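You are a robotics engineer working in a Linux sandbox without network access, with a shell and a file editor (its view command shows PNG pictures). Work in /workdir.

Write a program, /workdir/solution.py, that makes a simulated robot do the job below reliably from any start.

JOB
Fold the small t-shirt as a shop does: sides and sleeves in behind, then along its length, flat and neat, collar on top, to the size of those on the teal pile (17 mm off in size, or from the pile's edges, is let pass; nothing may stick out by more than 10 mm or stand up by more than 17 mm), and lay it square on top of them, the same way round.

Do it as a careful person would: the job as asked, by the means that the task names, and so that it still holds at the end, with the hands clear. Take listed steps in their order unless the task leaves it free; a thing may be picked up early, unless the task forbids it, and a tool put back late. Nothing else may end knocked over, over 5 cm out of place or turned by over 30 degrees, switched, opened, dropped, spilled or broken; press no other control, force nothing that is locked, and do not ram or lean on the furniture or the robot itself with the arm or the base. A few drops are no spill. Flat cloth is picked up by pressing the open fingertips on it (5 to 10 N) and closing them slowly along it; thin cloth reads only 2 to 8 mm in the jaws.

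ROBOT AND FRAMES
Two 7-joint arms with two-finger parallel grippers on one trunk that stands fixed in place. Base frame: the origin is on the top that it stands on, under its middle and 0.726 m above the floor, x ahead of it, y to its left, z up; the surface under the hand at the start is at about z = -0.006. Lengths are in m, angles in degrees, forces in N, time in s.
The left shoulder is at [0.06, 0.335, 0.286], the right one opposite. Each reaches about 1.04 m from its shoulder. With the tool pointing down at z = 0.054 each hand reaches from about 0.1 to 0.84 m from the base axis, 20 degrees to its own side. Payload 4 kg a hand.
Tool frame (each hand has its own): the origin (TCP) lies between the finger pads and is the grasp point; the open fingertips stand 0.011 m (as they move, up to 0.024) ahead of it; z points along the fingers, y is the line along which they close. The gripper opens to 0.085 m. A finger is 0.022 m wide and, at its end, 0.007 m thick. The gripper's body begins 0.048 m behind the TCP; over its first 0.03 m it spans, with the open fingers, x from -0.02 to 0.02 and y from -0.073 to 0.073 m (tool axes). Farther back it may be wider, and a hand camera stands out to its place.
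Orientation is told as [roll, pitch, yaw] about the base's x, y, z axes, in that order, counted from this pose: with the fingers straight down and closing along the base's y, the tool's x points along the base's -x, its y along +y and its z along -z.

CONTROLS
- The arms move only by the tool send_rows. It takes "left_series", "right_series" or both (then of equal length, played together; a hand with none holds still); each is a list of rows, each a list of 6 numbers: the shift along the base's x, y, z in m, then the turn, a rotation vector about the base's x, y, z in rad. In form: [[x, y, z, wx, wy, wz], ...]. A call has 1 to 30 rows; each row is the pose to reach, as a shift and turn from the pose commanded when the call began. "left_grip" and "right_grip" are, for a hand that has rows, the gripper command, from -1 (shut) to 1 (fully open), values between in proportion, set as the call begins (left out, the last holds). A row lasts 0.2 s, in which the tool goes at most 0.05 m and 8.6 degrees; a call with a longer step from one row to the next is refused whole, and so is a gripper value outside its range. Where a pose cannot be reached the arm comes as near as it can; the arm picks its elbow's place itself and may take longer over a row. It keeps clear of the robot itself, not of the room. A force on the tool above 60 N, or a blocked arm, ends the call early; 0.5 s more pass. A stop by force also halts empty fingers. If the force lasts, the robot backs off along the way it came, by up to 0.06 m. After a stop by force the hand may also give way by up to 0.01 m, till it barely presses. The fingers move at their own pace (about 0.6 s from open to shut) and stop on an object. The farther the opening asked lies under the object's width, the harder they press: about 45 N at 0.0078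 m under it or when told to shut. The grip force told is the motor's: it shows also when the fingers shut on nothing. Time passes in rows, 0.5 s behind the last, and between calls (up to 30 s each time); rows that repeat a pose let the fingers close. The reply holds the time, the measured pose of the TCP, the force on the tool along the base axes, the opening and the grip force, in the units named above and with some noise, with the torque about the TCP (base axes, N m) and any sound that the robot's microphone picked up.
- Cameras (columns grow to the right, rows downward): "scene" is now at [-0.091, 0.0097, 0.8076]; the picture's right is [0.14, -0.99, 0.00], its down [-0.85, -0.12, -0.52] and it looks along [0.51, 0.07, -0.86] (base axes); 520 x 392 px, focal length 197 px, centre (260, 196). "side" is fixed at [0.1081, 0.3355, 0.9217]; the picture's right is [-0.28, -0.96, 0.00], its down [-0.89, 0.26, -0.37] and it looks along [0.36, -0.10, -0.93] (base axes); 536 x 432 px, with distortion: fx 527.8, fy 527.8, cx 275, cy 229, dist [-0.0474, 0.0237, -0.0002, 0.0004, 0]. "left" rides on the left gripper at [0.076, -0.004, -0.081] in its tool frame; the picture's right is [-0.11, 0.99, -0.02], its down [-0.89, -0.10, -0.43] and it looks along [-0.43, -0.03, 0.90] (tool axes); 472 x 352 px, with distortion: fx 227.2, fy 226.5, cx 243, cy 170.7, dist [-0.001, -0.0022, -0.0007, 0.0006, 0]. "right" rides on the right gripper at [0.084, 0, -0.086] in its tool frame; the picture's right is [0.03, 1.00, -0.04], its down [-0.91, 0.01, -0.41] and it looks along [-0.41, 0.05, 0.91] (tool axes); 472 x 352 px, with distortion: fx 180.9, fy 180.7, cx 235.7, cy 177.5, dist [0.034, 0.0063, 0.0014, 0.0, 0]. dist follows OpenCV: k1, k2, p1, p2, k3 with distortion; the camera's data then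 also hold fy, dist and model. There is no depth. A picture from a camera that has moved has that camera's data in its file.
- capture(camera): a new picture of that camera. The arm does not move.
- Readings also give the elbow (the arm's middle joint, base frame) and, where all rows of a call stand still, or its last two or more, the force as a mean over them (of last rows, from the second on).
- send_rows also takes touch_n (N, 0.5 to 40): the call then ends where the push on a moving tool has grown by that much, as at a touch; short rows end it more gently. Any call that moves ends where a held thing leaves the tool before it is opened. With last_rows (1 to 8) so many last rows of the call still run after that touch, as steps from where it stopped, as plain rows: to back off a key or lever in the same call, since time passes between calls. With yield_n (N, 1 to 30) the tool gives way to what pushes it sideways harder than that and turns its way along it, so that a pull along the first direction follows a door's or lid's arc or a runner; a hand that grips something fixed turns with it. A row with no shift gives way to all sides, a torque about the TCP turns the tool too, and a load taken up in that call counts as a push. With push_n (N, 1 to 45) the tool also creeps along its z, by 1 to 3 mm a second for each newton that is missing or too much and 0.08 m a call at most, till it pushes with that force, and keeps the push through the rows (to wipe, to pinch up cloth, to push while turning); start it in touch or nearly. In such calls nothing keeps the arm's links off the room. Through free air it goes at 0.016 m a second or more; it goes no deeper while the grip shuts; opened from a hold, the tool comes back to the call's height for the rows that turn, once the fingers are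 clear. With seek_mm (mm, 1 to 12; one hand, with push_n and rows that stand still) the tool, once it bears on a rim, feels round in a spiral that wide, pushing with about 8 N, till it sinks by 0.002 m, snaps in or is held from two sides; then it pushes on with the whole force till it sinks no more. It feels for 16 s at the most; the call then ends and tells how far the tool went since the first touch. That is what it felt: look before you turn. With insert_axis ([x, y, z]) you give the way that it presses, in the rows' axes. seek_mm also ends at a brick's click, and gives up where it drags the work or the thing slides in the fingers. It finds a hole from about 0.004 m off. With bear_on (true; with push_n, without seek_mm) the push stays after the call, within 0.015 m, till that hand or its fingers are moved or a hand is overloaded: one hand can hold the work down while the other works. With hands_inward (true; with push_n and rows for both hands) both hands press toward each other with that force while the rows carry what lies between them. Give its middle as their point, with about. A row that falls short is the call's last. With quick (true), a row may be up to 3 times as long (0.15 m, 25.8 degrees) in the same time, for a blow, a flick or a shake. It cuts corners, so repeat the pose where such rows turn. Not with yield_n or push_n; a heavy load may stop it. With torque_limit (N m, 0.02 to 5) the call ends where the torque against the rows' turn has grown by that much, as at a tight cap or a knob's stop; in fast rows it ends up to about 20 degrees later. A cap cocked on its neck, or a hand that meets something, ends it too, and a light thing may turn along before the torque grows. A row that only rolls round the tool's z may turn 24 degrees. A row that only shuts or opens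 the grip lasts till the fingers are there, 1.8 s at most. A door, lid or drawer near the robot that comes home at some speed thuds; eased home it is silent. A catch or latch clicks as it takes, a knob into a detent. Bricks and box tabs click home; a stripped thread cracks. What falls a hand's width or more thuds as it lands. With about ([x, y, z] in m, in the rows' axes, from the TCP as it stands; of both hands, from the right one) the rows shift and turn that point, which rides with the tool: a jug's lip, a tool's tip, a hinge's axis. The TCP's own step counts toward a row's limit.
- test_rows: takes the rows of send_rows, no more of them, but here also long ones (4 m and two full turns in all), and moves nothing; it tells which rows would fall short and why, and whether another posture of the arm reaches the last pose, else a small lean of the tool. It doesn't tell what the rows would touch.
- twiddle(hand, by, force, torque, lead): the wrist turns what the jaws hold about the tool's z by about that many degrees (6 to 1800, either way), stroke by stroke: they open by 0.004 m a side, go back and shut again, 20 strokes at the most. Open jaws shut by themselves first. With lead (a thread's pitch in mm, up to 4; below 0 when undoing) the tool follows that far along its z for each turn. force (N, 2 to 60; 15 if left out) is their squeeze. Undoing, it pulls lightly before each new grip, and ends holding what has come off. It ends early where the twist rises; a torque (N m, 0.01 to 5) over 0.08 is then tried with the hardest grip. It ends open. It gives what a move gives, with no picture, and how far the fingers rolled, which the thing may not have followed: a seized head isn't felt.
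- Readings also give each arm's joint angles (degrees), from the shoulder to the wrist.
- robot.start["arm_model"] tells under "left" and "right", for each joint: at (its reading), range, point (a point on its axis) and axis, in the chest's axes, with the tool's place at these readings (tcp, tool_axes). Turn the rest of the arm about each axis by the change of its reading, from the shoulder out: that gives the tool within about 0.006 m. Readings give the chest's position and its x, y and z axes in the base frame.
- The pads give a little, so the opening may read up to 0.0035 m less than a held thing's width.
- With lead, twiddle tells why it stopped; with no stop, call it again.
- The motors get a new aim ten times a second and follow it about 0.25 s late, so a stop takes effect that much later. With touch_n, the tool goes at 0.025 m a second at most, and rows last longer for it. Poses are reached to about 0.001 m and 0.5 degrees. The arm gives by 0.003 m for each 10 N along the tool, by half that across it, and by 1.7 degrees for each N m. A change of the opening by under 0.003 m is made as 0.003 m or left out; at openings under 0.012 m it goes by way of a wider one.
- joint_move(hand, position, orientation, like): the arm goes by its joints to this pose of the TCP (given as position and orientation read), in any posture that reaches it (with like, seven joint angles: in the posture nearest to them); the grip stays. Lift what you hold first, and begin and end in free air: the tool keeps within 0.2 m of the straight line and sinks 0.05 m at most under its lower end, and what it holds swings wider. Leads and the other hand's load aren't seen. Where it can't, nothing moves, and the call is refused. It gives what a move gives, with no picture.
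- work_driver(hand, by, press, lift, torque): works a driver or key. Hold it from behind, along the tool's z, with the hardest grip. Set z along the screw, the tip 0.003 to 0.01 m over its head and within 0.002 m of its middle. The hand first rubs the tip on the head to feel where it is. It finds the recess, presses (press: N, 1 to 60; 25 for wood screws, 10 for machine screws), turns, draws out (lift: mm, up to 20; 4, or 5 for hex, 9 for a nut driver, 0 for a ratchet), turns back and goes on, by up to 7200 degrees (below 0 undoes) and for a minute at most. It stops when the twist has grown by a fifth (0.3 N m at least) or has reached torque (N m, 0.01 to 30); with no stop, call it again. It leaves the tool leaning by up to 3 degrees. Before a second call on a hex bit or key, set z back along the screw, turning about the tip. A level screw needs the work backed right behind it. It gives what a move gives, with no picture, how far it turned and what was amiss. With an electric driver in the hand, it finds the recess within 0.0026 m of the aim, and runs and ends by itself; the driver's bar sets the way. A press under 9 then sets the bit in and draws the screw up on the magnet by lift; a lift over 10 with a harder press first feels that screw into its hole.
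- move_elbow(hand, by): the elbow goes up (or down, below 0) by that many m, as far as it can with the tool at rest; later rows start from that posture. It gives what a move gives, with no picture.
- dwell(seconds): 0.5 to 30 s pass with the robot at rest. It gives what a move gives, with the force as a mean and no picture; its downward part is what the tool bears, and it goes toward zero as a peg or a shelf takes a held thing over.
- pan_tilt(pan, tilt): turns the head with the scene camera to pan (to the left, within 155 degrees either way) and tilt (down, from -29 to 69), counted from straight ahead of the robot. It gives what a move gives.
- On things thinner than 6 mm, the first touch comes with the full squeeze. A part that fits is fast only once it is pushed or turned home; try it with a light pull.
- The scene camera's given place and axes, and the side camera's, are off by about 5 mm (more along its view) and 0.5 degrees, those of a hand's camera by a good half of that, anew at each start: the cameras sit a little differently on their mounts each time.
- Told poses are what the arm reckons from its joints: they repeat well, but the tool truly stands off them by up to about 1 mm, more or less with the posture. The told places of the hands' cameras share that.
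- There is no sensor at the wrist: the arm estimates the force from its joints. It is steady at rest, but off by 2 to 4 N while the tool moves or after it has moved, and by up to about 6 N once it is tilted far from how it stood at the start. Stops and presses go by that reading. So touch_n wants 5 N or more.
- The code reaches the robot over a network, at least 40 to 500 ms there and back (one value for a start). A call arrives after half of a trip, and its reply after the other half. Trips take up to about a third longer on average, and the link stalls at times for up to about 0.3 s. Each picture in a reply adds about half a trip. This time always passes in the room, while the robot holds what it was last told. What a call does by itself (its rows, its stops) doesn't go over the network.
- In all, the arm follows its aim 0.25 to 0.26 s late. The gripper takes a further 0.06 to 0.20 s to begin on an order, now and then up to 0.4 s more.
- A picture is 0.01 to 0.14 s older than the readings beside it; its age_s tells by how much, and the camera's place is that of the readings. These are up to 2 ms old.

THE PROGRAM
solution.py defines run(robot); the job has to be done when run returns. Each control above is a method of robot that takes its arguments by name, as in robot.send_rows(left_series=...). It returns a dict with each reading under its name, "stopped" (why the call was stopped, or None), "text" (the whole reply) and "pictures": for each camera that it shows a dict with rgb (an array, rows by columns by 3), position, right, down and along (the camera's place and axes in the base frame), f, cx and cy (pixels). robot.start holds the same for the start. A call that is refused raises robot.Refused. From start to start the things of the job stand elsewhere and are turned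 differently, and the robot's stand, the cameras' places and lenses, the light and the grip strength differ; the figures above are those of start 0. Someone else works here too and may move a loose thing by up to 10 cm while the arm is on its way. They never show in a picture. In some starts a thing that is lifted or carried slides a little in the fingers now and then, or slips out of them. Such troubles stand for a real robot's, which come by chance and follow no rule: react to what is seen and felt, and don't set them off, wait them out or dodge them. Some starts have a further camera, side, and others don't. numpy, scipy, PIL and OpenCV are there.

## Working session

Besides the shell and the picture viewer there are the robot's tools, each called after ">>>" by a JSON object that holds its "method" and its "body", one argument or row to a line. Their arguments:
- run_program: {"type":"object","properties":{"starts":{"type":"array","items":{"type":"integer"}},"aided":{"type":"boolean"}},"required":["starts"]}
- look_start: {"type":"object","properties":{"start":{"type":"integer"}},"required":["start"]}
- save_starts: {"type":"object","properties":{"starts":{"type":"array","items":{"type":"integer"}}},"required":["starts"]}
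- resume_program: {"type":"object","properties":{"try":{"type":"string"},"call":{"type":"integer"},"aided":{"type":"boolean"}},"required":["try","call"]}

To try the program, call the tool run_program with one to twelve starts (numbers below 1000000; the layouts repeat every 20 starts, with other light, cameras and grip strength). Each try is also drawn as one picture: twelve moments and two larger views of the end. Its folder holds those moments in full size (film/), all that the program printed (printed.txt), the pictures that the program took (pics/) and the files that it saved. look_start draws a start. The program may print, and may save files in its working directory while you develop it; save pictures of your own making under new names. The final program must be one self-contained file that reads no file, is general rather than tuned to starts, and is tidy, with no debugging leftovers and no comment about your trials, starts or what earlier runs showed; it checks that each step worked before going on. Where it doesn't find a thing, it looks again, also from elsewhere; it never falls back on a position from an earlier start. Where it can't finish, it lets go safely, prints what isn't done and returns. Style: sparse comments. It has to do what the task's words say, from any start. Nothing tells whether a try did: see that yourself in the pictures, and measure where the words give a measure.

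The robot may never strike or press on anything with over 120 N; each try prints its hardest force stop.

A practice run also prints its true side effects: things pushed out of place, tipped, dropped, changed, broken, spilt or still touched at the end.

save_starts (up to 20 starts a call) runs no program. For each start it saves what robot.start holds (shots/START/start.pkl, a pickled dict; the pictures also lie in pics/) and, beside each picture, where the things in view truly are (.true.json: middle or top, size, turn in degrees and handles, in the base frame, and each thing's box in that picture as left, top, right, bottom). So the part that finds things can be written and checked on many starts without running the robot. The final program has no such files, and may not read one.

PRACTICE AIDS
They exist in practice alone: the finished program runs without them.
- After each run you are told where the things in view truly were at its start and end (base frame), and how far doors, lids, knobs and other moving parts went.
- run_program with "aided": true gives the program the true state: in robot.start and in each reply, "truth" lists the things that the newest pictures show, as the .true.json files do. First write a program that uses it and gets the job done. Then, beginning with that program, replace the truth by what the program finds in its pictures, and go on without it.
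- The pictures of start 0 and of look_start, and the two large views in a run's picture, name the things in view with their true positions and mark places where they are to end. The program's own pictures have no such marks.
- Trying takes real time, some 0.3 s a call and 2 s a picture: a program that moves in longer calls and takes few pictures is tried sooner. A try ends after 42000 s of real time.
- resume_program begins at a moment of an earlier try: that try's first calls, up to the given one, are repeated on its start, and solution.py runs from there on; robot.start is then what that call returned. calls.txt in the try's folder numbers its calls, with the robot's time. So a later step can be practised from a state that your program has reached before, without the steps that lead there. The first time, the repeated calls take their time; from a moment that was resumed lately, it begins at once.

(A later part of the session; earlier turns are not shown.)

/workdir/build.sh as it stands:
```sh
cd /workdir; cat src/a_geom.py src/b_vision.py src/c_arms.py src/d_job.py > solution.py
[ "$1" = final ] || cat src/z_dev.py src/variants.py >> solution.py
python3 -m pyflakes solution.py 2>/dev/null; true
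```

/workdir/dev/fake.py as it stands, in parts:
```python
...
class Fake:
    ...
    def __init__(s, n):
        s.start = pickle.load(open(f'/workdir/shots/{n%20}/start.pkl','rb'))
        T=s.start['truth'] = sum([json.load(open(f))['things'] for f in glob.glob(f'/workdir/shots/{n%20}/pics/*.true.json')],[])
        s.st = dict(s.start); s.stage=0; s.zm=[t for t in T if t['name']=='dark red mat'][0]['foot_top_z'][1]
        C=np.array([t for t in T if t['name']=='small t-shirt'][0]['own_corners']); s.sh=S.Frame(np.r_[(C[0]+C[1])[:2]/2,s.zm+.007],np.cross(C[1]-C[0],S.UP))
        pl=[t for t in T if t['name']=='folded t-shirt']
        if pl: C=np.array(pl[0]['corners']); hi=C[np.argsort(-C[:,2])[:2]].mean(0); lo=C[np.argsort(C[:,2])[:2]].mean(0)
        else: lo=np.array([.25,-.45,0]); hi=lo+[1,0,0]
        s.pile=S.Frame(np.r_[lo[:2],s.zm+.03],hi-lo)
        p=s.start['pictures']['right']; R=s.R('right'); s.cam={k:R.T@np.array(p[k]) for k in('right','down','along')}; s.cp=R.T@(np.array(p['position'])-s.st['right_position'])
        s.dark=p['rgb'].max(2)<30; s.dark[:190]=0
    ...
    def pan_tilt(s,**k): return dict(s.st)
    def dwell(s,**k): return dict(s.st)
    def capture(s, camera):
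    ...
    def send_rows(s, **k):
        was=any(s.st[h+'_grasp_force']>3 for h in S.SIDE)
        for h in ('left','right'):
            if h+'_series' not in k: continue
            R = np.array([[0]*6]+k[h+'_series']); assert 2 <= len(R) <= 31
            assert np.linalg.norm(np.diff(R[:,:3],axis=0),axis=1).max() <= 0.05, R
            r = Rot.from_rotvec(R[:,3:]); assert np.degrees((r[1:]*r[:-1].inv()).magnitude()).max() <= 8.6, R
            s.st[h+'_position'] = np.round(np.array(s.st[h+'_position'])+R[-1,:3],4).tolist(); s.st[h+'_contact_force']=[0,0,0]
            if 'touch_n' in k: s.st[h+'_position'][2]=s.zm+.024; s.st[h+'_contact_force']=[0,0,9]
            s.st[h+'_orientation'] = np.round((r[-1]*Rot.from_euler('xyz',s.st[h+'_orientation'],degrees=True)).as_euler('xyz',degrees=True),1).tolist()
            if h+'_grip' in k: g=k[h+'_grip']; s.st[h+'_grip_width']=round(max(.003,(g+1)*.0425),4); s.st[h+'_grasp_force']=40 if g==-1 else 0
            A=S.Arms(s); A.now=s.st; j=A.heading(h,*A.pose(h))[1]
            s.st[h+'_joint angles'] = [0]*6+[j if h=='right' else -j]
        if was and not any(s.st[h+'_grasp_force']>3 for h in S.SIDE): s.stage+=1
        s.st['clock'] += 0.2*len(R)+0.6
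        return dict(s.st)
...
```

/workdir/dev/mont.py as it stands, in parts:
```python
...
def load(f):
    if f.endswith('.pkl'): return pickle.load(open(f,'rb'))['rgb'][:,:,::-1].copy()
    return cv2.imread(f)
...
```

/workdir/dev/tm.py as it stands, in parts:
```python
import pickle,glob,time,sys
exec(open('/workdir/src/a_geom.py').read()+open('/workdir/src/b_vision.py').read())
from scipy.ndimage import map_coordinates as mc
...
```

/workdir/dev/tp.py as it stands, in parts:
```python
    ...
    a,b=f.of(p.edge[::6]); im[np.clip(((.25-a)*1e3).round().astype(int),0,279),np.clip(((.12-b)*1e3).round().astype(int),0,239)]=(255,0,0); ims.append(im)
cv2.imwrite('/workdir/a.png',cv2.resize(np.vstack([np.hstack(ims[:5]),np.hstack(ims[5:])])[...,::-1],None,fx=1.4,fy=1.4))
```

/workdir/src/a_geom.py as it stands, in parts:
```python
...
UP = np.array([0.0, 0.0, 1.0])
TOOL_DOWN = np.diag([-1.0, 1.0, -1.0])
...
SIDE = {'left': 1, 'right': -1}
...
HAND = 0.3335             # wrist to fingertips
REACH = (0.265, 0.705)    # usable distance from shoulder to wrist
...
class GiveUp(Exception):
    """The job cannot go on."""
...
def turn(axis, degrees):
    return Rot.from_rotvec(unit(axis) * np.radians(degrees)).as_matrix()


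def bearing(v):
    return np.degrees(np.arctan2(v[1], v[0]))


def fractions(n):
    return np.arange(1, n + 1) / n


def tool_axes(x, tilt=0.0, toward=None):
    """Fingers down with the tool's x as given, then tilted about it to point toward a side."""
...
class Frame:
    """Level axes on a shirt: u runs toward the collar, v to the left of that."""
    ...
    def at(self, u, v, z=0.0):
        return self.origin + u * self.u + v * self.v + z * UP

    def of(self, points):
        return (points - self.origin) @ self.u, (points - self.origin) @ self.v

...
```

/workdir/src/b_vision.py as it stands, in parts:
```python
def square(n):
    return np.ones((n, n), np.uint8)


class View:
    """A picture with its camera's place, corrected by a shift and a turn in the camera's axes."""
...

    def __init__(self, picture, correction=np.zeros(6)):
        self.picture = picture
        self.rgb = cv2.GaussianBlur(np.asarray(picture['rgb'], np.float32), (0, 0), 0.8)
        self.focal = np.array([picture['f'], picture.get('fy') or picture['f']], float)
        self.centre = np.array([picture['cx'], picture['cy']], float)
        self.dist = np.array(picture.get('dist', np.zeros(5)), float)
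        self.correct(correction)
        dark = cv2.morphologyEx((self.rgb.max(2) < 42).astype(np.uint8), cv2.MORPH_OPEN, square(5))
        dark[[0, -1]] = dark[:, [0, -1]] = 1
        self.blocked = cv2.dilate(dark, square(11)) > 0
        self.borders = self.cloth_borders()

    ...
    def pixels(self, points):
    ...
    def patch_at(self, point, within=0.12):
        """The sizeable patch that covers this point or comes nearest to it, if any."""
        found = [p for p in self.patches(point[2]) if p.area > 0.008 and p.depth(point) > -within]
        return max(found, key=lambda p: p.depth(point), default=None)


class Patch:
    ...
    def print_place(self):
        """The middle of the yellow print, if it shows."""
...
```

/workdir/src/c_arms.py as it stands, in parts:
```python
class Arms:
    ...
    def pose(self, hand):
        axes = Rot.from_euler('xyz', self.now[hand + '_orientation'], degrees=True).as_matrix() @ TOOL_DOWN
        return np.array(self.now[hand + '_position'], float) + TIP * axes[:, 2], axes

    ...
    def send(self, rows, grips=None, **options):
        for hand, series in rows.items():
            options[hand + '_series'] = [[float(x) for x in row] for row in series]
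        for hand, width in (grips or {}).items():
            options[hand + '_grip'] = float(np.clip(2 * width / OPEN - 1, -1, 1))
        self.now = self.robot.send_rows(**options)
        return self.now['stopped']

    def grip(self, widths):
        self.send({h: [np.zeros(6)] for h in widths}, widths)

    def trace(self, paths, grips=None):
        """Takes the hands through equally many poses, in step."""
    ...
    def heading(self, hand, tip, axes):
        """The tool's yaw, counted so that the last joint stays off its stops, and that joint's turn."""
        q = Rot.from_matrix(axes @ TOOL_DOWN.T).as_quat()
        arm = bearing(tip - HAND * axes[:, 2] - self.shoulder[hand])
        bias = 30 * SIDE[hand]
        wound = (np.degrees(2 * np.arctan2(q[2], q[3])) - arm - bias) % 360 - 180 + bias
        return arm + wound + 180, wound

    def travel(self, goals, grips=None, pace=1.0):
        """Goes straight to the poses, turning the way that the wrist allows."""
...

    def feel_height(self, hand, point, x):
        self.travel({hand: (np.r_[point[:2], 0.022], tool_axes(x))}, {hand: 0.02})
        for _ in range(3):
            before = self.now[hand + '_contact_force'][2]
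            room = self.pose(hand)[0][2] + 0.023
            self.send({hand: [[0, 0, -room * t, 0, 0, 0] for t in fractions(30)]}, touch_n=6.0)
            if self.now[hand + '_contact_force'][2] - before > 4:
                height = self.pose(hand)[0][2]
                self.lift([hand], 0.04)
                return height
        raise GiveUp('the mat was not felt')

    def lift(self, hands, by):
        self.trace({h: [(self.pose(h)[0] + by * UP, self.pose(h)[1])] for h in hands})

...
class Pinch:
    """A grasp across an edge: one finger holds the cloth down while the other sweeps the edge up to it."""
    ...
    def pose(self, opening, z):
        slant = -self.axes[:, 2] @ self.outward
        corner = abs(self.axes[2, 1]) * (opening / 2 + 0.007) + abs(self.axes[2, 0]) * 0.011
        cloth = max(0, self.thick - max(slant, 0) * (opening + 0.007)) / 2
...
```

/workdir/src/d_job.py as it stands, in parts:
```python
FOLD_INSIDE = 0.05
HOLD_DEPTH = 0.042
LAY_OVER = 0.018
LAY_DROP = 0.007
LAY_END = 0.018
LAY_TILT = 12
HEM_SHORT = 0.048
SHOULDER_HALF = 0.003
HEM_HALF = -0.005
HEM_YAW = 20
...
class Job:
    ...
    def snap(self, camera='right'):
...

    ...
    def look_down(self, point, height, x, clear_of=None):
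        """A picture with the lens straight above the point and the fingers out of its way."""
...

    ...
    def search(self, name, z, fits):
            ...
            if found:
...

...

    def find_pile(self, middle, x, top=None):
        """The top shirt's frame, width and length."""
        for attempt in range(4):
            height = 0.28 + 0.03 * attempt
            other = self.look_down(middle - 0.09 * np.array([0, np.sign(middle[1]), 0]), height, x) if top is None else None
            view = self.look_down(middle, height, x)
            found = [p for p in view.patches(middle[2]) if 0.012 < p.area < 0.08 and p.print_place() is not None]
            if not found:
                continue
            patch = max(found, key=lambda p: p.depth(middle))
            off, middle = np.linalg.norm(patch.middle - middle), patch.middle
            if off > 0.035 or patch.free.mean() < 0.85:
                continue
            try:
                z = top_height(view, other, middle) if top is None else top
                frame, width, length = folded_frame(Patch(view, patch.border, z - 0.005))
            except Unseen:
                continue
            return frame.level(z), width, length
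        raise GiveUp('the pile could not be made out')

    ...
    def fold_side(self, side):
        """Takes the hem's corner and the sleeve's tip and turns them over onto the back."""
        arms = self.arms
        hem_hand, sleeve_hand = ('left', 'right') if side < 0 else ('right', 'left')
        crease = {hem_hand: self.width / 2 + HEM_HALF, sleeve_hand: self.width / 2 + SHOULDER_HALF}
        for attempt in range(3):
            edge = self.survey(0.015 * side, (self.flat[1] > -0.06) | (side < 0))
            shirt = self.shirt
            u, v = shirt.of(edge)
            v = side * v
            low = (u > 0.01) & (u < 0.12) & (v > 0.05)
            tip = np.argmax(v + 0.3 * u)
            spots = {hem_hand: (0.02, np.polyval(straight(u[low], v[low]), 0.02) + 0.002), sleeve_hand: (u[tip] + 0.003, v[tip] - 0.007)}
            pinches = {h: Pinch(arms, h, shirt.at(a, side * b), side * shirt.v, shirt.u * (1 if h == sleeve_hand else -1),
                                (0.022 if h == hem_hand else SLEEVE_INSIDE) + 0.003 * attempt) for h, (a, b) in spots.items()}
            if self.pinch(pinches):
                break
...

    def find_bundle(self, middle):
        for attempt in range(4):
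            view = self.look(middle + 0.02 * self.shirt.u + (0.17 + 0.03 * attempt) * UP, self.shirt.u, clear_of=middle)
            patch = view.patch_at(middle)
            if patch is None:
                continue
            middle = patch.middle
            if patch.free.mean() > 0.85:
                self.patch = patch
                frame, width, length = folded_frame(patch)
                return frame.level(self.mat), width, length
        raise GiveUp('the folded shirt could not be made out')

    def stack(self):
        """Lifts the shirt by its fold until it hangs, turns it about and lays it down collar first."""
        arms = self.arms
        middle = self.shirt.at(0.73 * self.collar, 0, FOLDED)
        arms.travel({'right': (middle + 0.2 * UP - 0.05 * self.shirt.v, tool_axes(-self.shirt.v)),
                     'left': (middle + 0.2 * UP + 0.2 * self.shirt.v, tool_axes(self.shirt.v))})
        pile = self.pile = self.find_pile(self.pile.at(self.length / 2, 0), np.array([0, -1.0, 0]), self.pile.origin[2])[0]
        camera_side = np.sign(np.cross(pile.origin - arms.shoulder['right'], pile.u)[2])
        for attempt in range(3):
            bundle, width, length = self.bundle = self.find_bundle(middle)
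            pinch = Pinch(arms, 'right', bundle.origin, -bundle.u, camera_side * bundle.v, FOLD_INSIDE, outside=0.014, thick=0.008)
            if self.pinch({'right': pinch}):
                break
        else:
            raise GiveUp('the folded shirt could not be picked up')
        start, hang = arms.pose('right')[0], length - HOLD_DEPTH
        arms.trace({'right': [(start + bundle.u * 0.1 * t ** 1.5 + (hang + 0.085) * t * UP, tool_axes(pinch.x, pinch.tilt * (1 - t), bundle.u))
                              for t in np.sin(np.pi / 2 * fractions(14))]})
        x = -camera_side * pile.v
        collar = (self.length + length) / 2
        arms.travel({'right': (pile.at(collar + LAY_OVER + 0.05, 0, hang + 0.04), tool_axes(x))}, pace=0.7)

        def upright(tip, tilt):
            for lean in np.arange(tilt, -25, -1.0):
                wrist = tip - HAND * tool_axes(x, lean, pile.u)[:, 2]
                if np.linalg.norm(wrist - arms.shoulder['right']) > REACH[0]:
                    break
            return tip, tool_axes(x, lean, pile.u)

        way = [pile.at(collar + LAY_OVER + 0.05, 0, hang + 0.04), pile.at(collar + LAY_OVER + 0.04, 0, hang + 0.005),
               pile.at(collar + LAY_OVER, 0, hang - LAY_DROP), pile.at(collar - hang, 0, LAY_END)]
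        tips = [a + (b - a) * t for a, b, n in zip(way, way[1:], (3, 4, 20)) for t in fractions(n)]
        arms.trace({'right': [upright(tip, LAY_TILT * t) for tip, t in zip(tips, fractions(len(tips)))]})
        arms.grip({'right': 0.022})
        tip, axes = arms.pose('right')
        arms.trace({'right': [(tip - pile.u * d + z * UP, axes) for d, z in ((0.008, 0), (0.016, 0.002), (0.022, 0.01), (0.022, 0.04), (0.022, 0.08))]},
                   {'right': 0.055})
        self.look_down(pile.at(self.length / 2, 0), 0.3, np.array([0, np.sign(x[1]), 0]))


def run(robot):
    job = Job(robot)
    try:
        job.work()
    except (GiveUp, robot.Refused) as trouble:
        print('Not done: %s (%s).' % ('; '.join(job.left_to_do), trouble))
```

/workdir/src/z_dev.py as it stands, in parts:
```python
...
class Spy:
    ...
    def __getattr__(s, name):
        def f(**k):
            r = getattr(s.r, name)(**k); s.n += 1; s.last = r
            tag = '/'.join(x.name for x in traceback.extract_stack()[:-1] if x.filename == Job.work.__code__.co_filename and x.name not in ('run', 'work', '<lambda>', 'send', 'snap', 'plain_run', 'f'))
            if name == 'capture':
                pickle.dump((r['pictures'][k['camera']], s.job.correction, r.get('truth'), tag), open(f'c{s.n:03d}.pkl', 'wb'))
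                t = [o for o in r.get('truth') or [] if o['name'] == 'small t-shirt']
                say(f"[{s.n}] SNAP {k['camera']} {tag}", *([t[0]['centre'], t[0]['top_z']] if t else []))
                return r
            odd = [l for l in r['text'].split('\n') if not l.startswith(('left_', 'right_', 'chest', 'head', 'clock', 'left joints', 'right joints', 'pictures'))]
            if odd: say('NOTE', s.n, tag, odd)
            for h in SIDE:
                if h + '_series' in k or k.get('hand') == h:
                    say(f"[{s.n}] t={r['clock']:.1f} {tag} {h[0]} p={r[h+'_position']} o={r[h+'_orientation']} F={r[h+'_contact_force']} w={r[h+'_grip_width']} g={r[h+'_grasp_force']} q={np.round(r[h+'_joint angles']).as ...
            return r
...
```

```bash
cd /workdir && tail -n +6 runs/009_start0/log.txt | head -8 | cut -c1-330; for d in runs/009_start*; do python3 -c "
import pickle,re
st=pickle.load(open('$d/start.pk','rb')); zm=[t for t in st['truth'] if t['name']=='dark red mat'][0]['foot_top_z'][1]
print('$d'[-3:],[(round((float(m[1])-.024-zm)*1e3,1),m[2]) for m in [re.search(r'p=\[.*?, .*?, (.*?)\].*F=\[.*?, .*?, (.*?)\]',l) for l in open('$d/log.txt') if 'feel_height' in l] if m])"; done
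```

```text
[4] SNAP right explore/look [0.431, 0.106, 0.0] 0.006
[5] t=12.1 explore/feel_height/travel/trace r p=[0.3986, -0.1136, 0.0464] o=[0.0, 0.0, -163.5] F=[-0.4, -0.8, -1.5] w=0.0199 g=0.0 q=[44, 36, 17, 115, -19, 32, 2] 
NOTE 6 explore/feel_height ["stopped in row 18 (right hand): the force on the tool changed by as much as was asked; the commanded pose now lies on the row's line, as far along as the tool got"]
[6] t=16.4 explore/feel_height r p=[0.3986, -0.1131, 0.0222] o=[0.0, 0.0, -163.7] F=[-1.2, -0.7, -0.4] w=0.0199 g=0.0 q=[43, 39, 15, 116, -20, 28, 3] stopped in row 18 (right hand): the force on the tool changed by as much as was asked; the commanded pose now lies on the row's line, as far along as the tool got
NOTE 7 explore/feel_height ["stopped in row 6 (right hand): the force on the tool changed by as much as was asked; the commanded pose now lies on the row's line, as far along as the tool got"]
[7] t=18.1 explore/feel_height r p=[0.3988, -0.1129, 0.0222] o=[0.0, 0.0, -163.7] F=[-0.6, -1.0, -0.3] w=0.0199 g=0.1 q=[43, 39, 15, 115, -20, 28, 3] stopped in row 6 (right hand): the force on the tool changed by as much as was asked; the commanded pose now lies on the row's line, as far along as the tool got
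NOTE 8 explore/feel_height ["stopped in row 5 (right hand): the force on the tool changed by as much as was asked; the commanded pose now lies on the row's line, as far along as the tool got"]
[8] t=19.8 explore/feel_height r p=[0.3987, -0.1128, 0.0222] o=[0.0, 0.0, -163.7] F=[-0.8, -0.3, -0.9] w=0.0199 g=0.0 q=[43, 39, 15, 115, -20, 28, 3] stopped in row 5 (right hand): the force on the tool changed by as much as was asked; the commanded pose now lies on the row's line, as far along as the tool got
rt0 [(24.4, '-1.5'), (0.2, '-0.4'), (0.2, '-0.3'), (0.2, '-0.9')]
rt1 [(22.8, '-0.7'), (0.5, '2.9'), (0.5, '1.9'), (0.5, '3.0')]
t13 [(17.6, '-0.6'), (0.1, '-0.7'), (0.1, '-0.9'), (0.1, '-0.7')]
t14 [(24.2, '1.7'), (0.6, '1.6'), (0.6, '1.5'), (0.6, '1.4')]
t15 [(19.0, '-0.7'), (-0.2, '0.6'), (-0.2, '-0.3'), (-0.2, '-0.7')]
t16 [(24.6, '0.5'), (-0.2, '3.0'), (-0.2, '2.7'), (-0.2, '2.6')]
t18 [(19.1, '0.5'), (0.2, '0.5'), (0.2, '0.8'), (0.2, '0.2')]
t19 [(18.2, '-0.6'), (0.4, '1.1'), (0.4, '0.1'), (0.4, '0.1')]
rt3 [(25.7, '0.1'), (0.0, '0.6'), (0.0, '0.1'), (0.0, '-0.1')]
rt4 [(25.3, '1.9'), (0.0, '0.1'), (0.0, '-0.4'), (0.0, '0.2')]
rt5 [(21.7, '0.5'), (0.7, '1.1'), (0.7, '0.8'), (0.7, '0.3')]
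rt9 [(22.3, '0.6'), (0.4, '-0.2'), (0.4, '-0.5'), (0.4, '0.1')]
```

```bash
cd /workdir && python3 - <<'E'
s=open('src/c_arms.py').read()
a=s.index("        for _ in range(3):\n            before"); b=s.index("        raise GiveUp('the mat was not felt')")
s=s[:a]+'''        for _ in range(5):
            before = self.pose(hand)[0][2]
            stopped = self.send({hand: [[0, 0, -min(0.045 * t, before + 0.025), 0, 0, 0] for t in fractions(30)]}, touch_n=6.0)
            height = self.pose(hand)[0][2]
            if stopped and before - height < 0.0007:
                self.lift([hand], 0.04)
                return height
'''+s[b:]
open('src/c_arms.py','w').write(s)
s=open('dev/fake.py').read()
s=s.replace("s.st['clock'] += 0.2*len(R)+0.6","s.st['clock'] += 0.2*len(R)+0.6; s.st['stopped']='touch' if 'touch_n' in k else None")
open('dev/fake.py','w').write(s)
s=open('src/z_dev.py').read()
s=s.replace("if odd: say","if odd and 'touch_n' not in k: say").replace("{r['stopped'] or ''}","{(r['stopped'] or '')[:30]}")
open('src/z_dev.py','w').write(s)
E
sh build.sh && python3 dev/fake.py 13 15; rm -rf runs/009_start*/*.pk*
```

```text
13 149 4 2.8
15 146 4 2.7
```

>>> {"method": "run_program", "body": {
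  "starts": [1,15],
  "aided": true
}}

```text
start 1: the program ran to its end; ended at 158 s after 70 calls; force stops 0; side effects: none; picture: runs/010_start1/film.png
truly, at the start (base frame, m): small t-shirt middle [0.395, 0.033, 0.002], its own corners (two of the hem, then the upper outer ends) [[0.163, -0.134, 0.001], [0.163, 0.199, 0.002], [0.51, 0.285, 0.002], [0.509, -0.22, 0.002]], the middle of its top edge [0.598, 0.033, 0.001], 100% lying open; easter banner middle [0.454, 0.382, 0.068], turned -84.0 degrees; banner block middle [0.452, 0.41, 0.007], turned -84.0 degrees; plaster lamb middle [0.278, 0.435, 0.035], turned 151.0 degrees; dark red mat middle [0.37, 0.028, -0.003], turned -95.0 degrees; checked napkin middle [0.607, 0.498, 0.007], its own corners [[0.521, 0.622, -0.004], [0.509, 0.407, -0.004], [0.69, 0.363, -0.004], [0.699, 0.598, -0.004]], 48% lying open; square basket middle [0.381, 0.613, 0.01], turned -94.0 degrees
truly, at the end (base frame, m): small t-shirt middle [0.258, -0.411, 0.047], its own corners (two of the hem, then the upper outer ends) [[0.347, -0.383, 0.037], [0.338, -0.43, 0.04], [0.297, -0.362, 0.061], [0.289, -0.452, 0.056]], the middle of its top edge [0.37, -0.413, 0.037], 25% lying open; easter banner middle [0.454, 0.382, 0.068], turned -84.0 degrees; folded t-shirt middle [0.278, -0.418, 0.023]; folded t-shirt middle [0.285, -0.424, 0.005]; banner block middle [0.452, 0.41, 0.007], turned -84.0 degrees; plaster lamb middle [0.278, 0.435, 0.035], turned 151.0 degrees; checked napkin middle [0.607, 0.498, 0.007], its own corners [[0.521, 0.622, -0.004], [0.509, 0.407, -0.004], [0.69, 0.363, -0.004], [0.699, 0.598, -0.004]], 48% lying open; square basket middle [0.381, 0.613, 0.01], turned -94.0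 degrees; dark red mat middle [0.37, 0.028, -0.003], turned -95.0 degrees

start 15: the program ran to its end; ended at 161 s after 79 calls; force stops 0; side effects: none; picture: runs/010_start15/film.png
truly, at the start (base frame, m): small t-shirt middle [0.428, 0.056, 0.005], its own corners (two of the hem, then the upper outer ends) [[0.225, -0.145, 0.004], [0.173, 0.184, 0.005], [0.501, 0.324, 0.005], [0.581, -0.175, 0.006]], the middle of its top edge [0.628, 0.088, 0.004], 100% lying open; dark red mat middle [0.436, 0.06, 0.001], turned -86.0 degrees; easter banner middle [0.408, 0.415, 0.072], turned -111.0 degrees; banner block middle [0.418, 0.44, 0.011], turned -111.0 degrees; plaster lamb middle [0.263, 0.427, 0.039], turned -157.0 degrees; folded t-shirt middle [0.507, -0.399, 0.028]; folded t-shirt middle [0.515, -0.396, 0.008]
truly, at the end (base frame, m): small t-shirt middle [0.508, -0.392, 0.053], its own corners (two of the hem, then the upper outer ends) [[0.489, -0.257, 0.044], [0.59, -0.339, 0.043], [0.472, -0.331, 0.06], [0.577, -0.402, 0.056]], the middle of its top edge [0.564, -0.293, 0.037], 27% lying open; easter banner middle [0.408, 0.415, 0.072], turned -111.0 degrees; folded t-shirt middle [0.507, -0.4, 0.027]; folded t-shirt middle [0.515, -0.397, 0.008]; banner block middle [0.418, 0.44, 0.011], turned -111.0 degrees; plaster lamb middle [0.263, 0.427, 0.039], turned -157.0 degrees; checked napkin middle [0.571, 0.538, 0.01], its own corners [[0.47, 0.651, -0.001], [0.483, 0.436, -0.001], [0.667, 0.413, -0.001], [0.65, 0.647, -0.001]], 48% lying open; square basket middle [0.328, 0.617, 0.014], turned -87.0 degrees; dark red mat middle [0.436, 0.06, 0.001], turned -86.0 degrees
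```

```bash
cd /workdir && cat > dev/ev.py <<'E'
import pickle,glob,sys,re
exec(open('/workdir/src/a_geom.py').read()+open('/workdir/src/b_vision.py').read())
from scipy.ndimage import median_filter
np.set_printoptions(precision=0,suppress=True,linewidth=220)
RES=.0014
def grid(f,ur,z,vr=.12,res=RES):
    u,v=np.meshgrid(np.arange(ur[1],ur[0],-res),np.arange(vr,-vr,-res),indexing='ij'); return f.at(u[...,None],v[...,None],z),u,v
def warp(view,P,im=None):
    uv=view.pixels(P).astype(np.float32); return cv2.remap(view.picture['rgb'] if im is None else im,uv[...,0],uv[...,1],cv2.INTER_LINEAR)
def sweep(views,f,ur):
    gs=[]
    for v in views:
        g=np.log(v.picture['rgb'].astype(np.float32).sum(2)+30); g=cv2.GaussianBlur(g,(0,0),.7)-cv2.GaussianBlur(g,(0,0),3); gs.append(np.tanh(g/.04))
    zs=np.arange(-.01,.065,.001); C=[]
    for z in zs:
        P=grid(f,ur,z)[0]; w=[warp(v,P,g) for v,g in zip(views,gs)]; C.append(cv2.GaussianBlur(np.var(w,0)/1,(0,0),3.5)/(cv2.GaussianBlur(np.mean(np.square(w),0),(0,0),3.5)+1e-3))
    return median_filter(zs[np.argmin(C,0)],7),np.min(C,0)
mm=lambda x:np.round(np.array(x)*1e3).astype(int).tolist()
cols=[]
for d in sorted(sum([glob.glob(f'/workdir/runs/{r}_start*') for r in sys.argv[1].split(',')],[]),key=lambda x:int(x.split('start')[1])):
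    J=pickle.load(open(d+'/job.pk','rb')); log=open(d+'/log.txt').read(); S=[pickle.load(open(f,'rb')) for f in sorted(glob.glob(d+'/c[0-9]*.pkl'))]
    print('==',d.split('start')[1],log.split('\n')[0][4:],'T',re.findall(r't=(\d+)',log)[-1],'pinches',sum('pinch/unmoved' in s[3] for s in S))
    for l in log.split('\n'):
        if l.startswith('NOTE'): print('   ',l.replace('approached as far as the arm can','')[:230])
    if 'shirt' not in J: continue
    F=lambda t:Frame(t[1],t[2]); sh=F(J['shirt']); V=lambda s:View(s[0],J['correction']); col=[]
    def last(tag): 
        c=[s for s in S if tag in s[3]]; return c[-1] if c else None
    tz=[]
    for tag,ur,z in (('fold_length/survey',(-.03,.48),.008),('find_bundle',(.19,.48),.014)):
        s=last(tag); P=grid(sh,ur,z)[0]; col.append(warp(V(s),P) if s else np.zeros(P.shape,np.uint8))
        if s and s[2]: tz+=[t['top_z']-J['mat'] for t in s[2] if t['name']=='small t-shirt']
    ur=(-.045,.26); pile=F(J['pile']); P,u,v=grid(pile,ur,.014)
    if 'Traceback' not in log:
        vs=[V(s) for s in S[-3:]]; im=warp(vs[0],P); H,c=sweep(vs,pile,ur)
        pp=V(last('find_pile')).patch_at(pile.at(.1,0,-.005)); a,b=pile.of(pp.edge[::10])
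        hm=cv2.applyColorMap(np.clip(H/.05*255,0,255).astype(np.uint8),cv2.COLORMAP_TURBO)[...,::-1].copy()
        fp=vs[0].patch_at(pile.at(.1,0,.012)); fa,fb=pile.of(fp.outline)
        m=cv2.fillPoly(np.zeros(H.shape,np.uint8),[np.c_[(.12-fb)/RES,(ur[1]-fa)/RES].astype(np.int32)],1); hm[m==0]=0; inner=(cv2.erode(m,square(11))>0)&(c<.4)
        for x in(im,hm): x[np.clip(((ur[1]-a)/RES).round().astype(int),0,len(im)-1),np.clip(((.12-b)/RES).round().astype(int),0,im.shape[1]-1)]=(255,0,0) if x is im else 255
        col+=[im,hm]; duck=fp.print_place()
        print('   pile',mm([J['width'],J['length'],pile.origin[2]-J['mat']]),'bundle',mm(J['bundle'][1:]),'tops',mm(tz),'over f/c/l/r',mm([a.min()-fa.min(),fa.max()-a.max(),fb.max()-b.max(),b.min()-fb.min()]),'duck',None if duck is None else mm(pile.of(duck)),'H50/98',mm(np.percentile(H[inner],[50,98])))
        for t in (S[-1][2] or []):
            if t['name']=='small t-shirt':
                C=np.array(pile.of(np.array(t['corners']))).T; C=C[np.argsort((C[:,0]>.1)*2+(C[:,1]<0))]
                print('   true c',mm(pile.of(np.array(t['centre']))),'corners',mm(C),'neck',mm(pile.of(np.array(t['neck']))),'hem',mm(np.array(pile.of(np.array(t['own_corners'][:2]))).T),'top/mean',mm([t['top_z']-pile.origin[2],t['centre'][2]-pile.origin[2]]),'pile c',[mm(pile.of(np.array(q['centre']))) for q in S[-1][2] if q['name']=='folded t-shirt'][:1])
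    else: col+=[np.zeros(P.shape,np.uint8)]*2; print('   ',log.strip().split('\n')[-1])
    col=np.vstack(col); cv2.putText(col,d.split('start')[1],(3,18),0,.6,(255,255,0),2); cols.append(col)
cv2.imwrite('/workdir/a.png',np.hstack(cols)[:,:,::-1])
E
python3 dev/ev.py 010
```

```text
== 1 {} T 157 pinches 4
   pile [179, 218, 30] bundle [179, 237] tops [25, 34] over f/c/l/r [15, 1, 2, 1] duck [92, 0] H50/98 [32, 47]
   true c [87, 2] corners [[4, 85], [4, -88], [200, 68], [208, -67]] neck [199, 9] hem [[174, 37], [169, -10]] top/mean [51, 17] pile c [[108, -3]]
== 15 {'FOLD_INSIDE': 0.042, 'HOLD_DEPTH': 0.036} T 160 pinches 5
    NOTE 17 fold_side/pinch/travel/trace ['left hand out of reach, : row 28 (row 28: the arm would meet the other arm; short by 0.018 m and 7.0 degrees)']
    NOTE 19 fold_side/pinch/trace ['left hand out of reach, : row 1 (row 1: the arm would meet the other arm; short by 0.014 m and 4.0 degrees)']
    NOTE 24 fold_side/pinch/let_go/trace ['left hand out of reach, : row 4 (row 4: the arm would meet the other arm; short by 0.016 m and 0.0 degrees)']
    NOTE 27 fold_side/pinch/travel/trace ['left hand out of reach, : row 29 (row 29: the arm would meet the other arm; short by 0.013 m and 5.0 degrees)']
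    NOTE 33 fold_side/trace ['right hand out of reach, : row 10 (row 10: the arm would meet the other arm; short by 0.017 m and 1.0 degrees)']
    NOTE 35 fold_side/let_go/trace ['left hand out of reach, : row 4 (row 4: the arm would meet the other arm; short by 0.004 m and 0.0 degrees)']
   pile [179, 219, 26] bundle [184, 235] tops [24, 36] over f/c/l/r [-5, 30, 5, 1] duck [111, 0] H50/98 [35, 51]
   true c [115, 0] corners [[26, 86], [21, -86], [233, 74], [223, -88]] neck [229, -2] hem [[224, 81], [200, -47]] top/mean [48, 24] pile c [[107, -3]]
```

View /workdir/a.png

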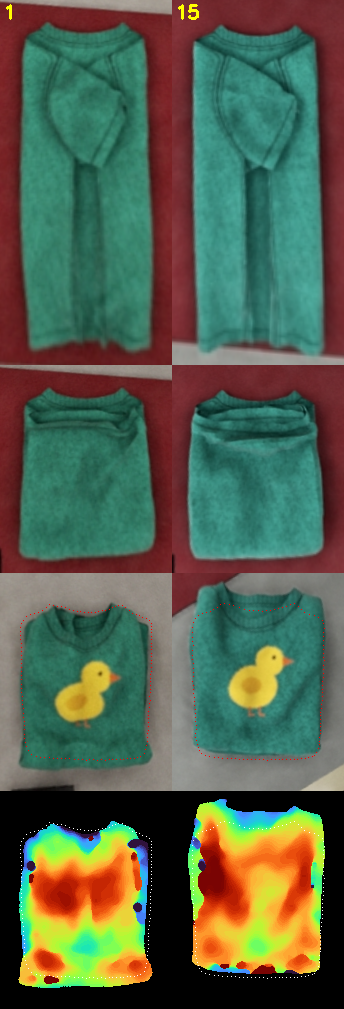

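```bash
cd /workdir && ls runs/010_start1/film runs/010_start15/film | tr '\n' ' '; grep -E "stack" runs/010_start1/log.txt | tail -16 | cut -c1-190;  grep -E "^\[(16|17|19|22|27|29|32|33)\]" runs/010_start15/log.txt | cut -c1-200; python3 -c "
import cv2,glob,numpy as np
f=sorted(glob.glob('runs/010_start1/film/*'))[-3:-1]+sorted(glob.glob('runs/010_start15/film/*'))[-3:-1]+sorted(glob.glob('runs/010_start15/film/*'))[2:4]
ims=[cv2.imread(x)[:,53:-53] for x in f]
cv2.imwrite('b.png',np.vstack([np.hstack(ims[:3]),np.hstack(ims[3:])]))"
```

```text
runs/010_start1/film: 00_0s.png 01_14s.png 02_27s.png 03_42s.png 04_54s.png 05_70s.png 06_80s.png 07_96s.png 08_112s.png 09_126s.png 10_147s.png 11_158s.png  runs/010_start15/film: 00_0s.png 01_13s.png 02_25s.png 03_36s.png 04_52s.png 05_65s.png 06_88s.png 07_100s.png 08_114s.png 09_130s.png 10_151s.png 11_161s.png [51] t=118.2 stack/find_bundle/look/travel/trace r p=[0.5082, 0.032, 0.2076] o=[0.0, 0.7, 179.7] F=[-0.6, -0.6, 2.6] w=0.085 g=0.1 q=[53, 42, 29, 67, -19, 75, -26] 
[52] SNAP right stack/find_bundle/look [0.479, 0.034, 0.011] 0.034
[53] t=121.9 stack/pinch/travel/trace r p=[0.3844, 0.0298, 0.0823] o=[12.1, -0.3, -88.1] F=[0.1, 0.2, 1.9] w=0.0644 g=0.1 q=[61, 36, 11, 106, 6, 32, 34] 
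[54] SNAP right stack/pinch/unmoved [0.479, 0.034, 0.011] 0.034
[55] t=124.2 stack/pinch/trace r p=[0.3857, 0.0292, 0.0298] o=[12.0, 0.2, -88.8] F=[-0.5, 0.0, 2.6] w=0.0644 g=0.0 q=[61, 42, 10, 108, 6, 24, 32] 
[56] t=125.7 stack/pinch r p=[0.396, 0.0294, 0.0276] o=[12.0, 0.2, -88.8] F=[-0.5, 0.0, 1.0] w=0.0445 g=0.3 q=[59, 42, 10, 106, 6, 24, 33] 
[57] t=127.1 stack/pinch r p=[0.4062, 0.0301, 0.0275] o=[12.3, 0.3, -88.8] F=[-1.7, -1.8, 4.3] w=0.0218 g=1.1 q=[58, 43, 10, 105, 6, 24, 34] 
[58] t=128.6 stack/pinch r p=[0.4146, 0.0306, 0.0283] o=[12.2, 0.4, -88.7] F=[-4.8, 1.2, 6.9] w=0.0082 g=14.2 q=[57, 43, 9, 104, 6, 25, 35] 
[59] t=132.1 stack/trace r p=[0.5204, 0.0327, 0.3069] o=[0.0, -0.5, -88.7] F=[0.1, 0.6, 0.5] w=0.007 g=13.3 q=[39, 40, 3, 48, -1, 92, 54] 
[60] t=139.4 stack/travel/trace r p=[0.4673, -0.4059, 0.2898] o=[-0.4, 0.3, 94.8] F=[-1.2, 1.8, 0.6] w=0.0047 g=32.6 q=[25, 19, 48, 93, -14, 74, -60] 
[61] t=141.2 stack/travel/trace r p=[0.4659, -0.43, 0.2889] o=[0.1, 0.0, 85.5] F=[0.1, 2.7, 0.8] w=0.0047 g=33.0 q=[22, 20, 50, 92, -16, 76, -64] 
[62] t=147.3 stack/trace r p=[0.2099, -0.4088, 0.0714] o=[16.9, 0.1, 85.8] F=[1.1, 2.5, 4.6] w=0.0047 g=32.4 q=[15, 29, 46, 142, -23, 35, -43] 
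[63] t=148.5 stack/grip r p=[0.2089, -0.409, 0.0716] o=[16.9, 0.1, 85.8] F=[-0.7, 0.8, 2.7] w=0.0215 g=0.1 q=[15, 29, 46, 142, -23, 35, -43] 
[64] t=150.2 stack/trace r p=[0.1881, -0.4074, 0.151] o=[16.8, -0.1, 85.5] F=[-1.8, 1.4, 0.3] w=0.055 g=0.0 q=[32, 10, 62, 139, -2, 52, -62] 
[65] t=152.8 stack/look_down/look/travel/trace r p=[0.2753, -0.3526, 0.2298] o=[0.2, 11.3, 90.0] F=[0.9, 1.9, 1.4] w=0.085 g=0.2 q=[49, -8, 34, 130, 18, 62, -114] 
[66] SNAP right stack/look_down/look [0.258, -0.411, 0.047] 0.081
[16] SNAP right fold_side/survey/look [0.428, 0.056, 0.005] 0.011
[17] t=36.4 fold_side/pinch/travel/trace l p=[0.2569, -0.1058, 0.0927] o=[11.1, -2.7, 23.5] F=[-0.3, 0.5, -0.3] w=0.0316 g=0.1 q=[37, 61, -63, 83, 51, 81, 51] 
[17] t=36.4 fold_side/pinch/travel/trace r p=[0.5711, -0.1645, 0.0886] o=[-11.4, -0.1, -170.5] F=[-0.8, -0.5, -0.5] w=0.034 g=0.1 q=[38, 51, 49, 87, -52, 68, 35] 
[19] t=37.8 fold_side/pinch/trace l p=[0.2544, -0.1129, 0.0859] o=[11.0, -2.3, 20.6] F=[1.6, -0.4, 2.2] w=0.0316 g=0.0 q=[38, 62, -63, 82, 52, 81, 53] 
[19] t=37.8 fold_side/pinch/trace r p=[0.5727, -0.1676, 0.075] o=[-11.9, -0.1, -170.5] F=[-0.2, 0.7, -0.1] w=0.034 g=0.0 q=[33, 50, 40, 87, -48, 62, 33] 
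[22] t=41.6 fold_side/pinch l p=[0.2528, -0.1001, 0.0831] o=[11.0, -2.3, 20.6] F=[0.7, -1.1, 1.1] w=0.0 g=29.0 q=[36, 61, -63, 85, 52, 79, 52] 
[22] t=41.6 fold_side/pinch r p=[0.5703, -0.1534, 0.0717] o=[-11.9, -0.1, -170.5] F=[0.4, 0.5, 1.2] w=0.0 g=29.2 q=[34, 50, 39, 87, -48, 62, 31] 
[27] t=59.1 fold_side/pinch/travel/trace l p=[0.2483, -0.1279, 0.0842] o=[11.6, -1.0, 13.9] F=[0.8, -1.4, 1.6] w=0.0349 g=0.0 q=[37, 78, -88, 79, 72, 100, 50] 
[27] t=59.1 fold_side/pinch/travel/trace r p=[0.5744, -0.1689, 0.0807] o=[-12.0, -0.1, -170.6] F=[0.6, 1.4, 0.7] w=0.0368 g=0.1 q=[32, 49, 39, 87, -47, 63, 32] 
[29] t=61.5 fold_side/pinch/trace l p=[0.2458, -0.1388, 0.0312] o=[11.8, 0.0, 9.6] F=[-0.8, -1.0, 2.2] w=0.0349 g=0.0 q=[38, 84, -87, 78, 77, 98, 54] 
[29] t=61.5 fold_side/pinch/trace r p=[0.5741, -0.1689, 0.0306] o=[-12.0, -0.1, -170.6] F=[1.7, -0.5, -0.3] w=0.0368 g=0.1 q=[30, 52, 33, 88, -48, 56, 34] 
[32] t=64.9 fold_side/pinch l p=[0.2436, -0.1239, 0.0289] o=[12.2, 0.1, 9.5] F=[0.5, -1.2, 4.2] w=0.002 g=36.3 q=[37, 84, -87, 81, 76, 98, 52] 
[32] t=64.9 fold_side/pinch r p=[0.5718, -0.1534, 0.0283] o=[-12.0, -0.1, -170.6] F=[1.5, -1.1, 1.6] w=0.0041 g=10.5 q=[31, 53, 33, 88, -48, 55, 32] 
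[33] t=67.5 fold_side/trace l p=[0.223, -0.0049, 0.06] o=[-10.9, 0.1, 9.4] F=[-0.4, 0.0, 1.7] w=0.002 g=36.1 q=[14, 80, -96, 128, 88, 83, 27] 
[33] t=67.5 fold_side/trace r p=[0.5328, 0.0807, 0.1044] o=[9.3, 0.1, -170.6] F=[-1.3, 0.5, -0.9] w=0.0041 g=10.2 q=[61, 62, 46, 52, -31, 81, -18] 
```

View /workdir/b.png

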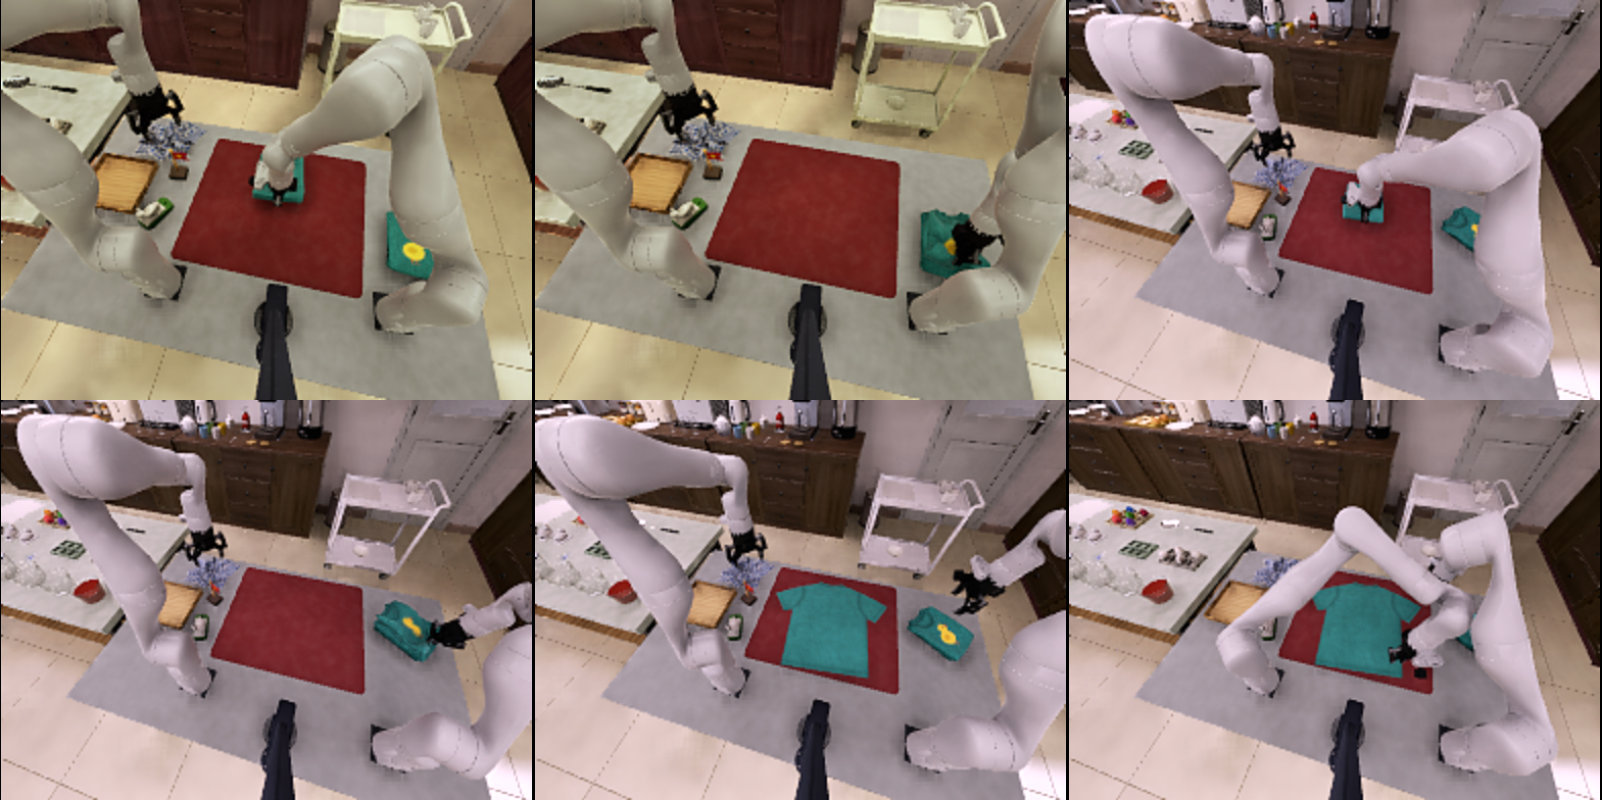

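```bash
cd /workdir && python3 - <<'E'
s=open('src/c_arms.py').read()
s=s.replace('''    def feel_height(''','''    def spread_elbows(self):
        """Swings back an elbow that has drifted toward the other arm."""
        for hand, side in SIDE.items():
            if -50 < self.now[hand + '_joint angles'][2] < 0:
                continue
            tip, axes = self.pose(hand)
            out = tip - HAND * axes[:, 2] - self.shoulder[hand]
            span, upper, lower = np.linalg.norm(out), 0.421, 0.314
            shoulder = np.degrees(np.arccos(out[2] / span) - np.arccos((upper ** 2 + span ** 2 - lower ** 2) / (2 * upper * span)))
            elbow = self.now[hand + '_joint angles'][3]
            like = [-side * bearing(out) - 14, shoulder, -22, elbow, 10, 180 - shoulder - elbow, -side * self.heading(hand, tip, axes)[1]]
            try:
                self.now = self.robot.joint_move(hand=hand, position=self.now[hand + '_position'],
                                                 orientation=self.now[hand + '_orientation'], like=[float(q) for q in like])
            except self.robot.Refused:
                self.now = self.robot.move_elbow(hand=hand, by=0.1)

    def feel_height(''')
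open('src/c_arms.py','w').write(s)
s=open('src/d_job.py').read()
s=s.replace("            shirt = self.shirt\n","            arms.spread_elbows()\n            shirt = self.shirt\n")
s=s.replace("HEM_SHORT = 0.048","HEM_SHORT = 0.038\nHOLD = 'fold'\nLAY_MID = None").replace("HEM_HALF = -0.005","HEM_HALF = -0.012")
a=s.index("        camera_side = np.sign"); b=s.index("def run(robot)")
s=s[:a]+'''        camera_side = np.sign(np.cross(pile.origin - arms.shoulder['right'], pile.u)[2])
        for attempt in range(3):
            bundle, width, length = self.bundle = self.find_bundle(middle)
            u, v = bundle.of(self.patch.edge)
            neck = u[abs(v) < 0.012].max()
            e = 1 if HOLD == 'fold' else -1
            pinch = Pinch(arms, 'right', bundle.at(0 if e > 0 else neck, 0), -e * bundle.u, camera_side * bundle.v, FOLD_INSIDE, outside=0.014, thick=0.008)
            if self.pinch({'right': pinch}):
                break
        else:
            raise GiveUp('the folded shirt could not be picked up')
        start, hang = arms.pose('right')[0], (length if e > 0 else neck) - HOLD_DEPTH
        arms.trace({'right': [(start + e * bundle.u * 0.1 * t ** 1.5 + (hang + 0.085) * t * UP, tool_axes(pinch.x, pinch.tilt * (1 - t), e * bundle.u))
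                              for t in np.sin(np.pi / 2 * fractions(14))]})
        self.peek('hang')
        x = -camera_side * pile.v
        collar = (self.length + length) / 2
        bed = pile if e > 0 else Frame(pile.at(self.length, 0), -pile.u)
        arms.travel({'right': (bed.at(collar + LAY_OVER + 0.04, 0, hang + 0.04), tool_axes(x))}, pace=0.7)

        def upright(tip, tilt):
            for lean in np.arange(tilt, -25, -1.0):
                wrist = tip - HAND * tool_axes(x, lean, bed.u)[:, 2]
                if np.linalg.norm(wrist - arms.shoulder['right']) > REACH[0]:
                    break
            return tip, tool_axes(x, lean, bed.u)

        way = [bed.at(collar + LAY_OVER + 0.04, 0, hang + 0.04), bed.at(collar + LAY_OVER + 0.03, 0, hang + 0.005),
               bed.at(collar + LAY_OVER, 0, hang - LAY_DROP), bed.at(collar - hang, 0, LAY_END)]
        way.insert(3, (way[2] + way[3]) / 2 if LAY_MID is None else bed.at(collar - hang + LAY_MID[0], 0, LAY_MID[1]))
        tips = [a + (b - a) * t for a, b, n in zip(way, way[1:], (3, 4, 10, 10)) for t in fractions(n)]
        path = [upright(tip, LAY_TILT * t) for tip, t in zip(tips, fractions(len(tips)))]
        self.peek('side')
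        arms.trace({'right': path[:14]})
        self.peek('snap')
        arms.trace({'right': path[14:]})
        self.peek('snap')
        arms.grip({'right': 0.022})
        tip, axes = arms.pose('right')
        arms.trace({'right': [(tip - bed.u * d + z * UP, axes) for d, z in ((0.008, 0), (0.016, 0.002), (0.022, 0.01), (0.022, 0.04), (0.022, 0.08))]},
                   {'right': 0.055 if e > 0 else 0.03})
        self.peek('end')
        self.look_down(pile.at(self.length / 2, 0), 0.3, np.array([0, np.sign(x[1]), 0]))

    def peek(self, what):
        arms, pile = self.arms, self.pile
        if what == 'hang':
            return self.snap('scene')
        if what == 'side':
            arms.travel({'left': (np.array([pile.origin[0] + 0.17, max(pile.origin[1] + 0.36, arms.pose('right')[0][1] + 0.28), 0.14]),
                                  turn([1, 0, 0], -55) @ turn(UP, -90) @ TOOL_DOWN)})
        self.snap('left')
        if what == 'end':
            arms.travel({'left': (np.array([0.42, 0.25, 0.24]), tool_axes(turn(UP, 70)[:, 0]))})


'''+s[b:]
open('src/d_job.py','w').write(s)
s=open('dev/fake.py').read()
s=s.replace("    def dwell","    def joint_move(s,**k): return dict(s.st)\n    def dwell")
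open('dev/fake.py','w').write(s)
E
cat > src/variants.py <<'E'
VARIANTS = {
 17: dict(HOLD='collar', FOLD_INSIDE=0.04, HOLD_DEPTH=0.03, LAY_OVER=0.0), 6: dict(HOLD='collar', FOLD_INSIDE=0.05, HOLD_DEPTH=0.04, LAY_OVER=0.0),
 26: dict(HOLD='collar', FOLD_INSIDE=0.065, HOLD_DEPTH=0.055, LAY_OVER=0.0), 37: dict(HOLD='collar', FOLD_INSIDE=0.058, HOLD_DEPTH=0.048, LAY_OVER=0.0, HEM_HALF=-0.016),
 3: dict(LAY_OVER=0.06), 4: dict(FOLD_INSIDE=0.068, HOLD_DEPTH=0.06), 9: dict(LAY_OVER=0.05, LAY_MID=(0.09, 0.06), HEM_HALF=-0.016),
 16: dict(LAY_TILT=35, LAY_OVER=0.04, FOLD_INSIDE=0.06, HOLD_DEPTH=0.052),
}
E
sh build.sh && python3 dev/fake.py 17 6 26 3 9 16
```

```text
17 156 4 3.0
6 156 4 3.0
26 156 4 3.0
3 155 4 3.1
9 153 4 3.1
16 152 4 3.1
```

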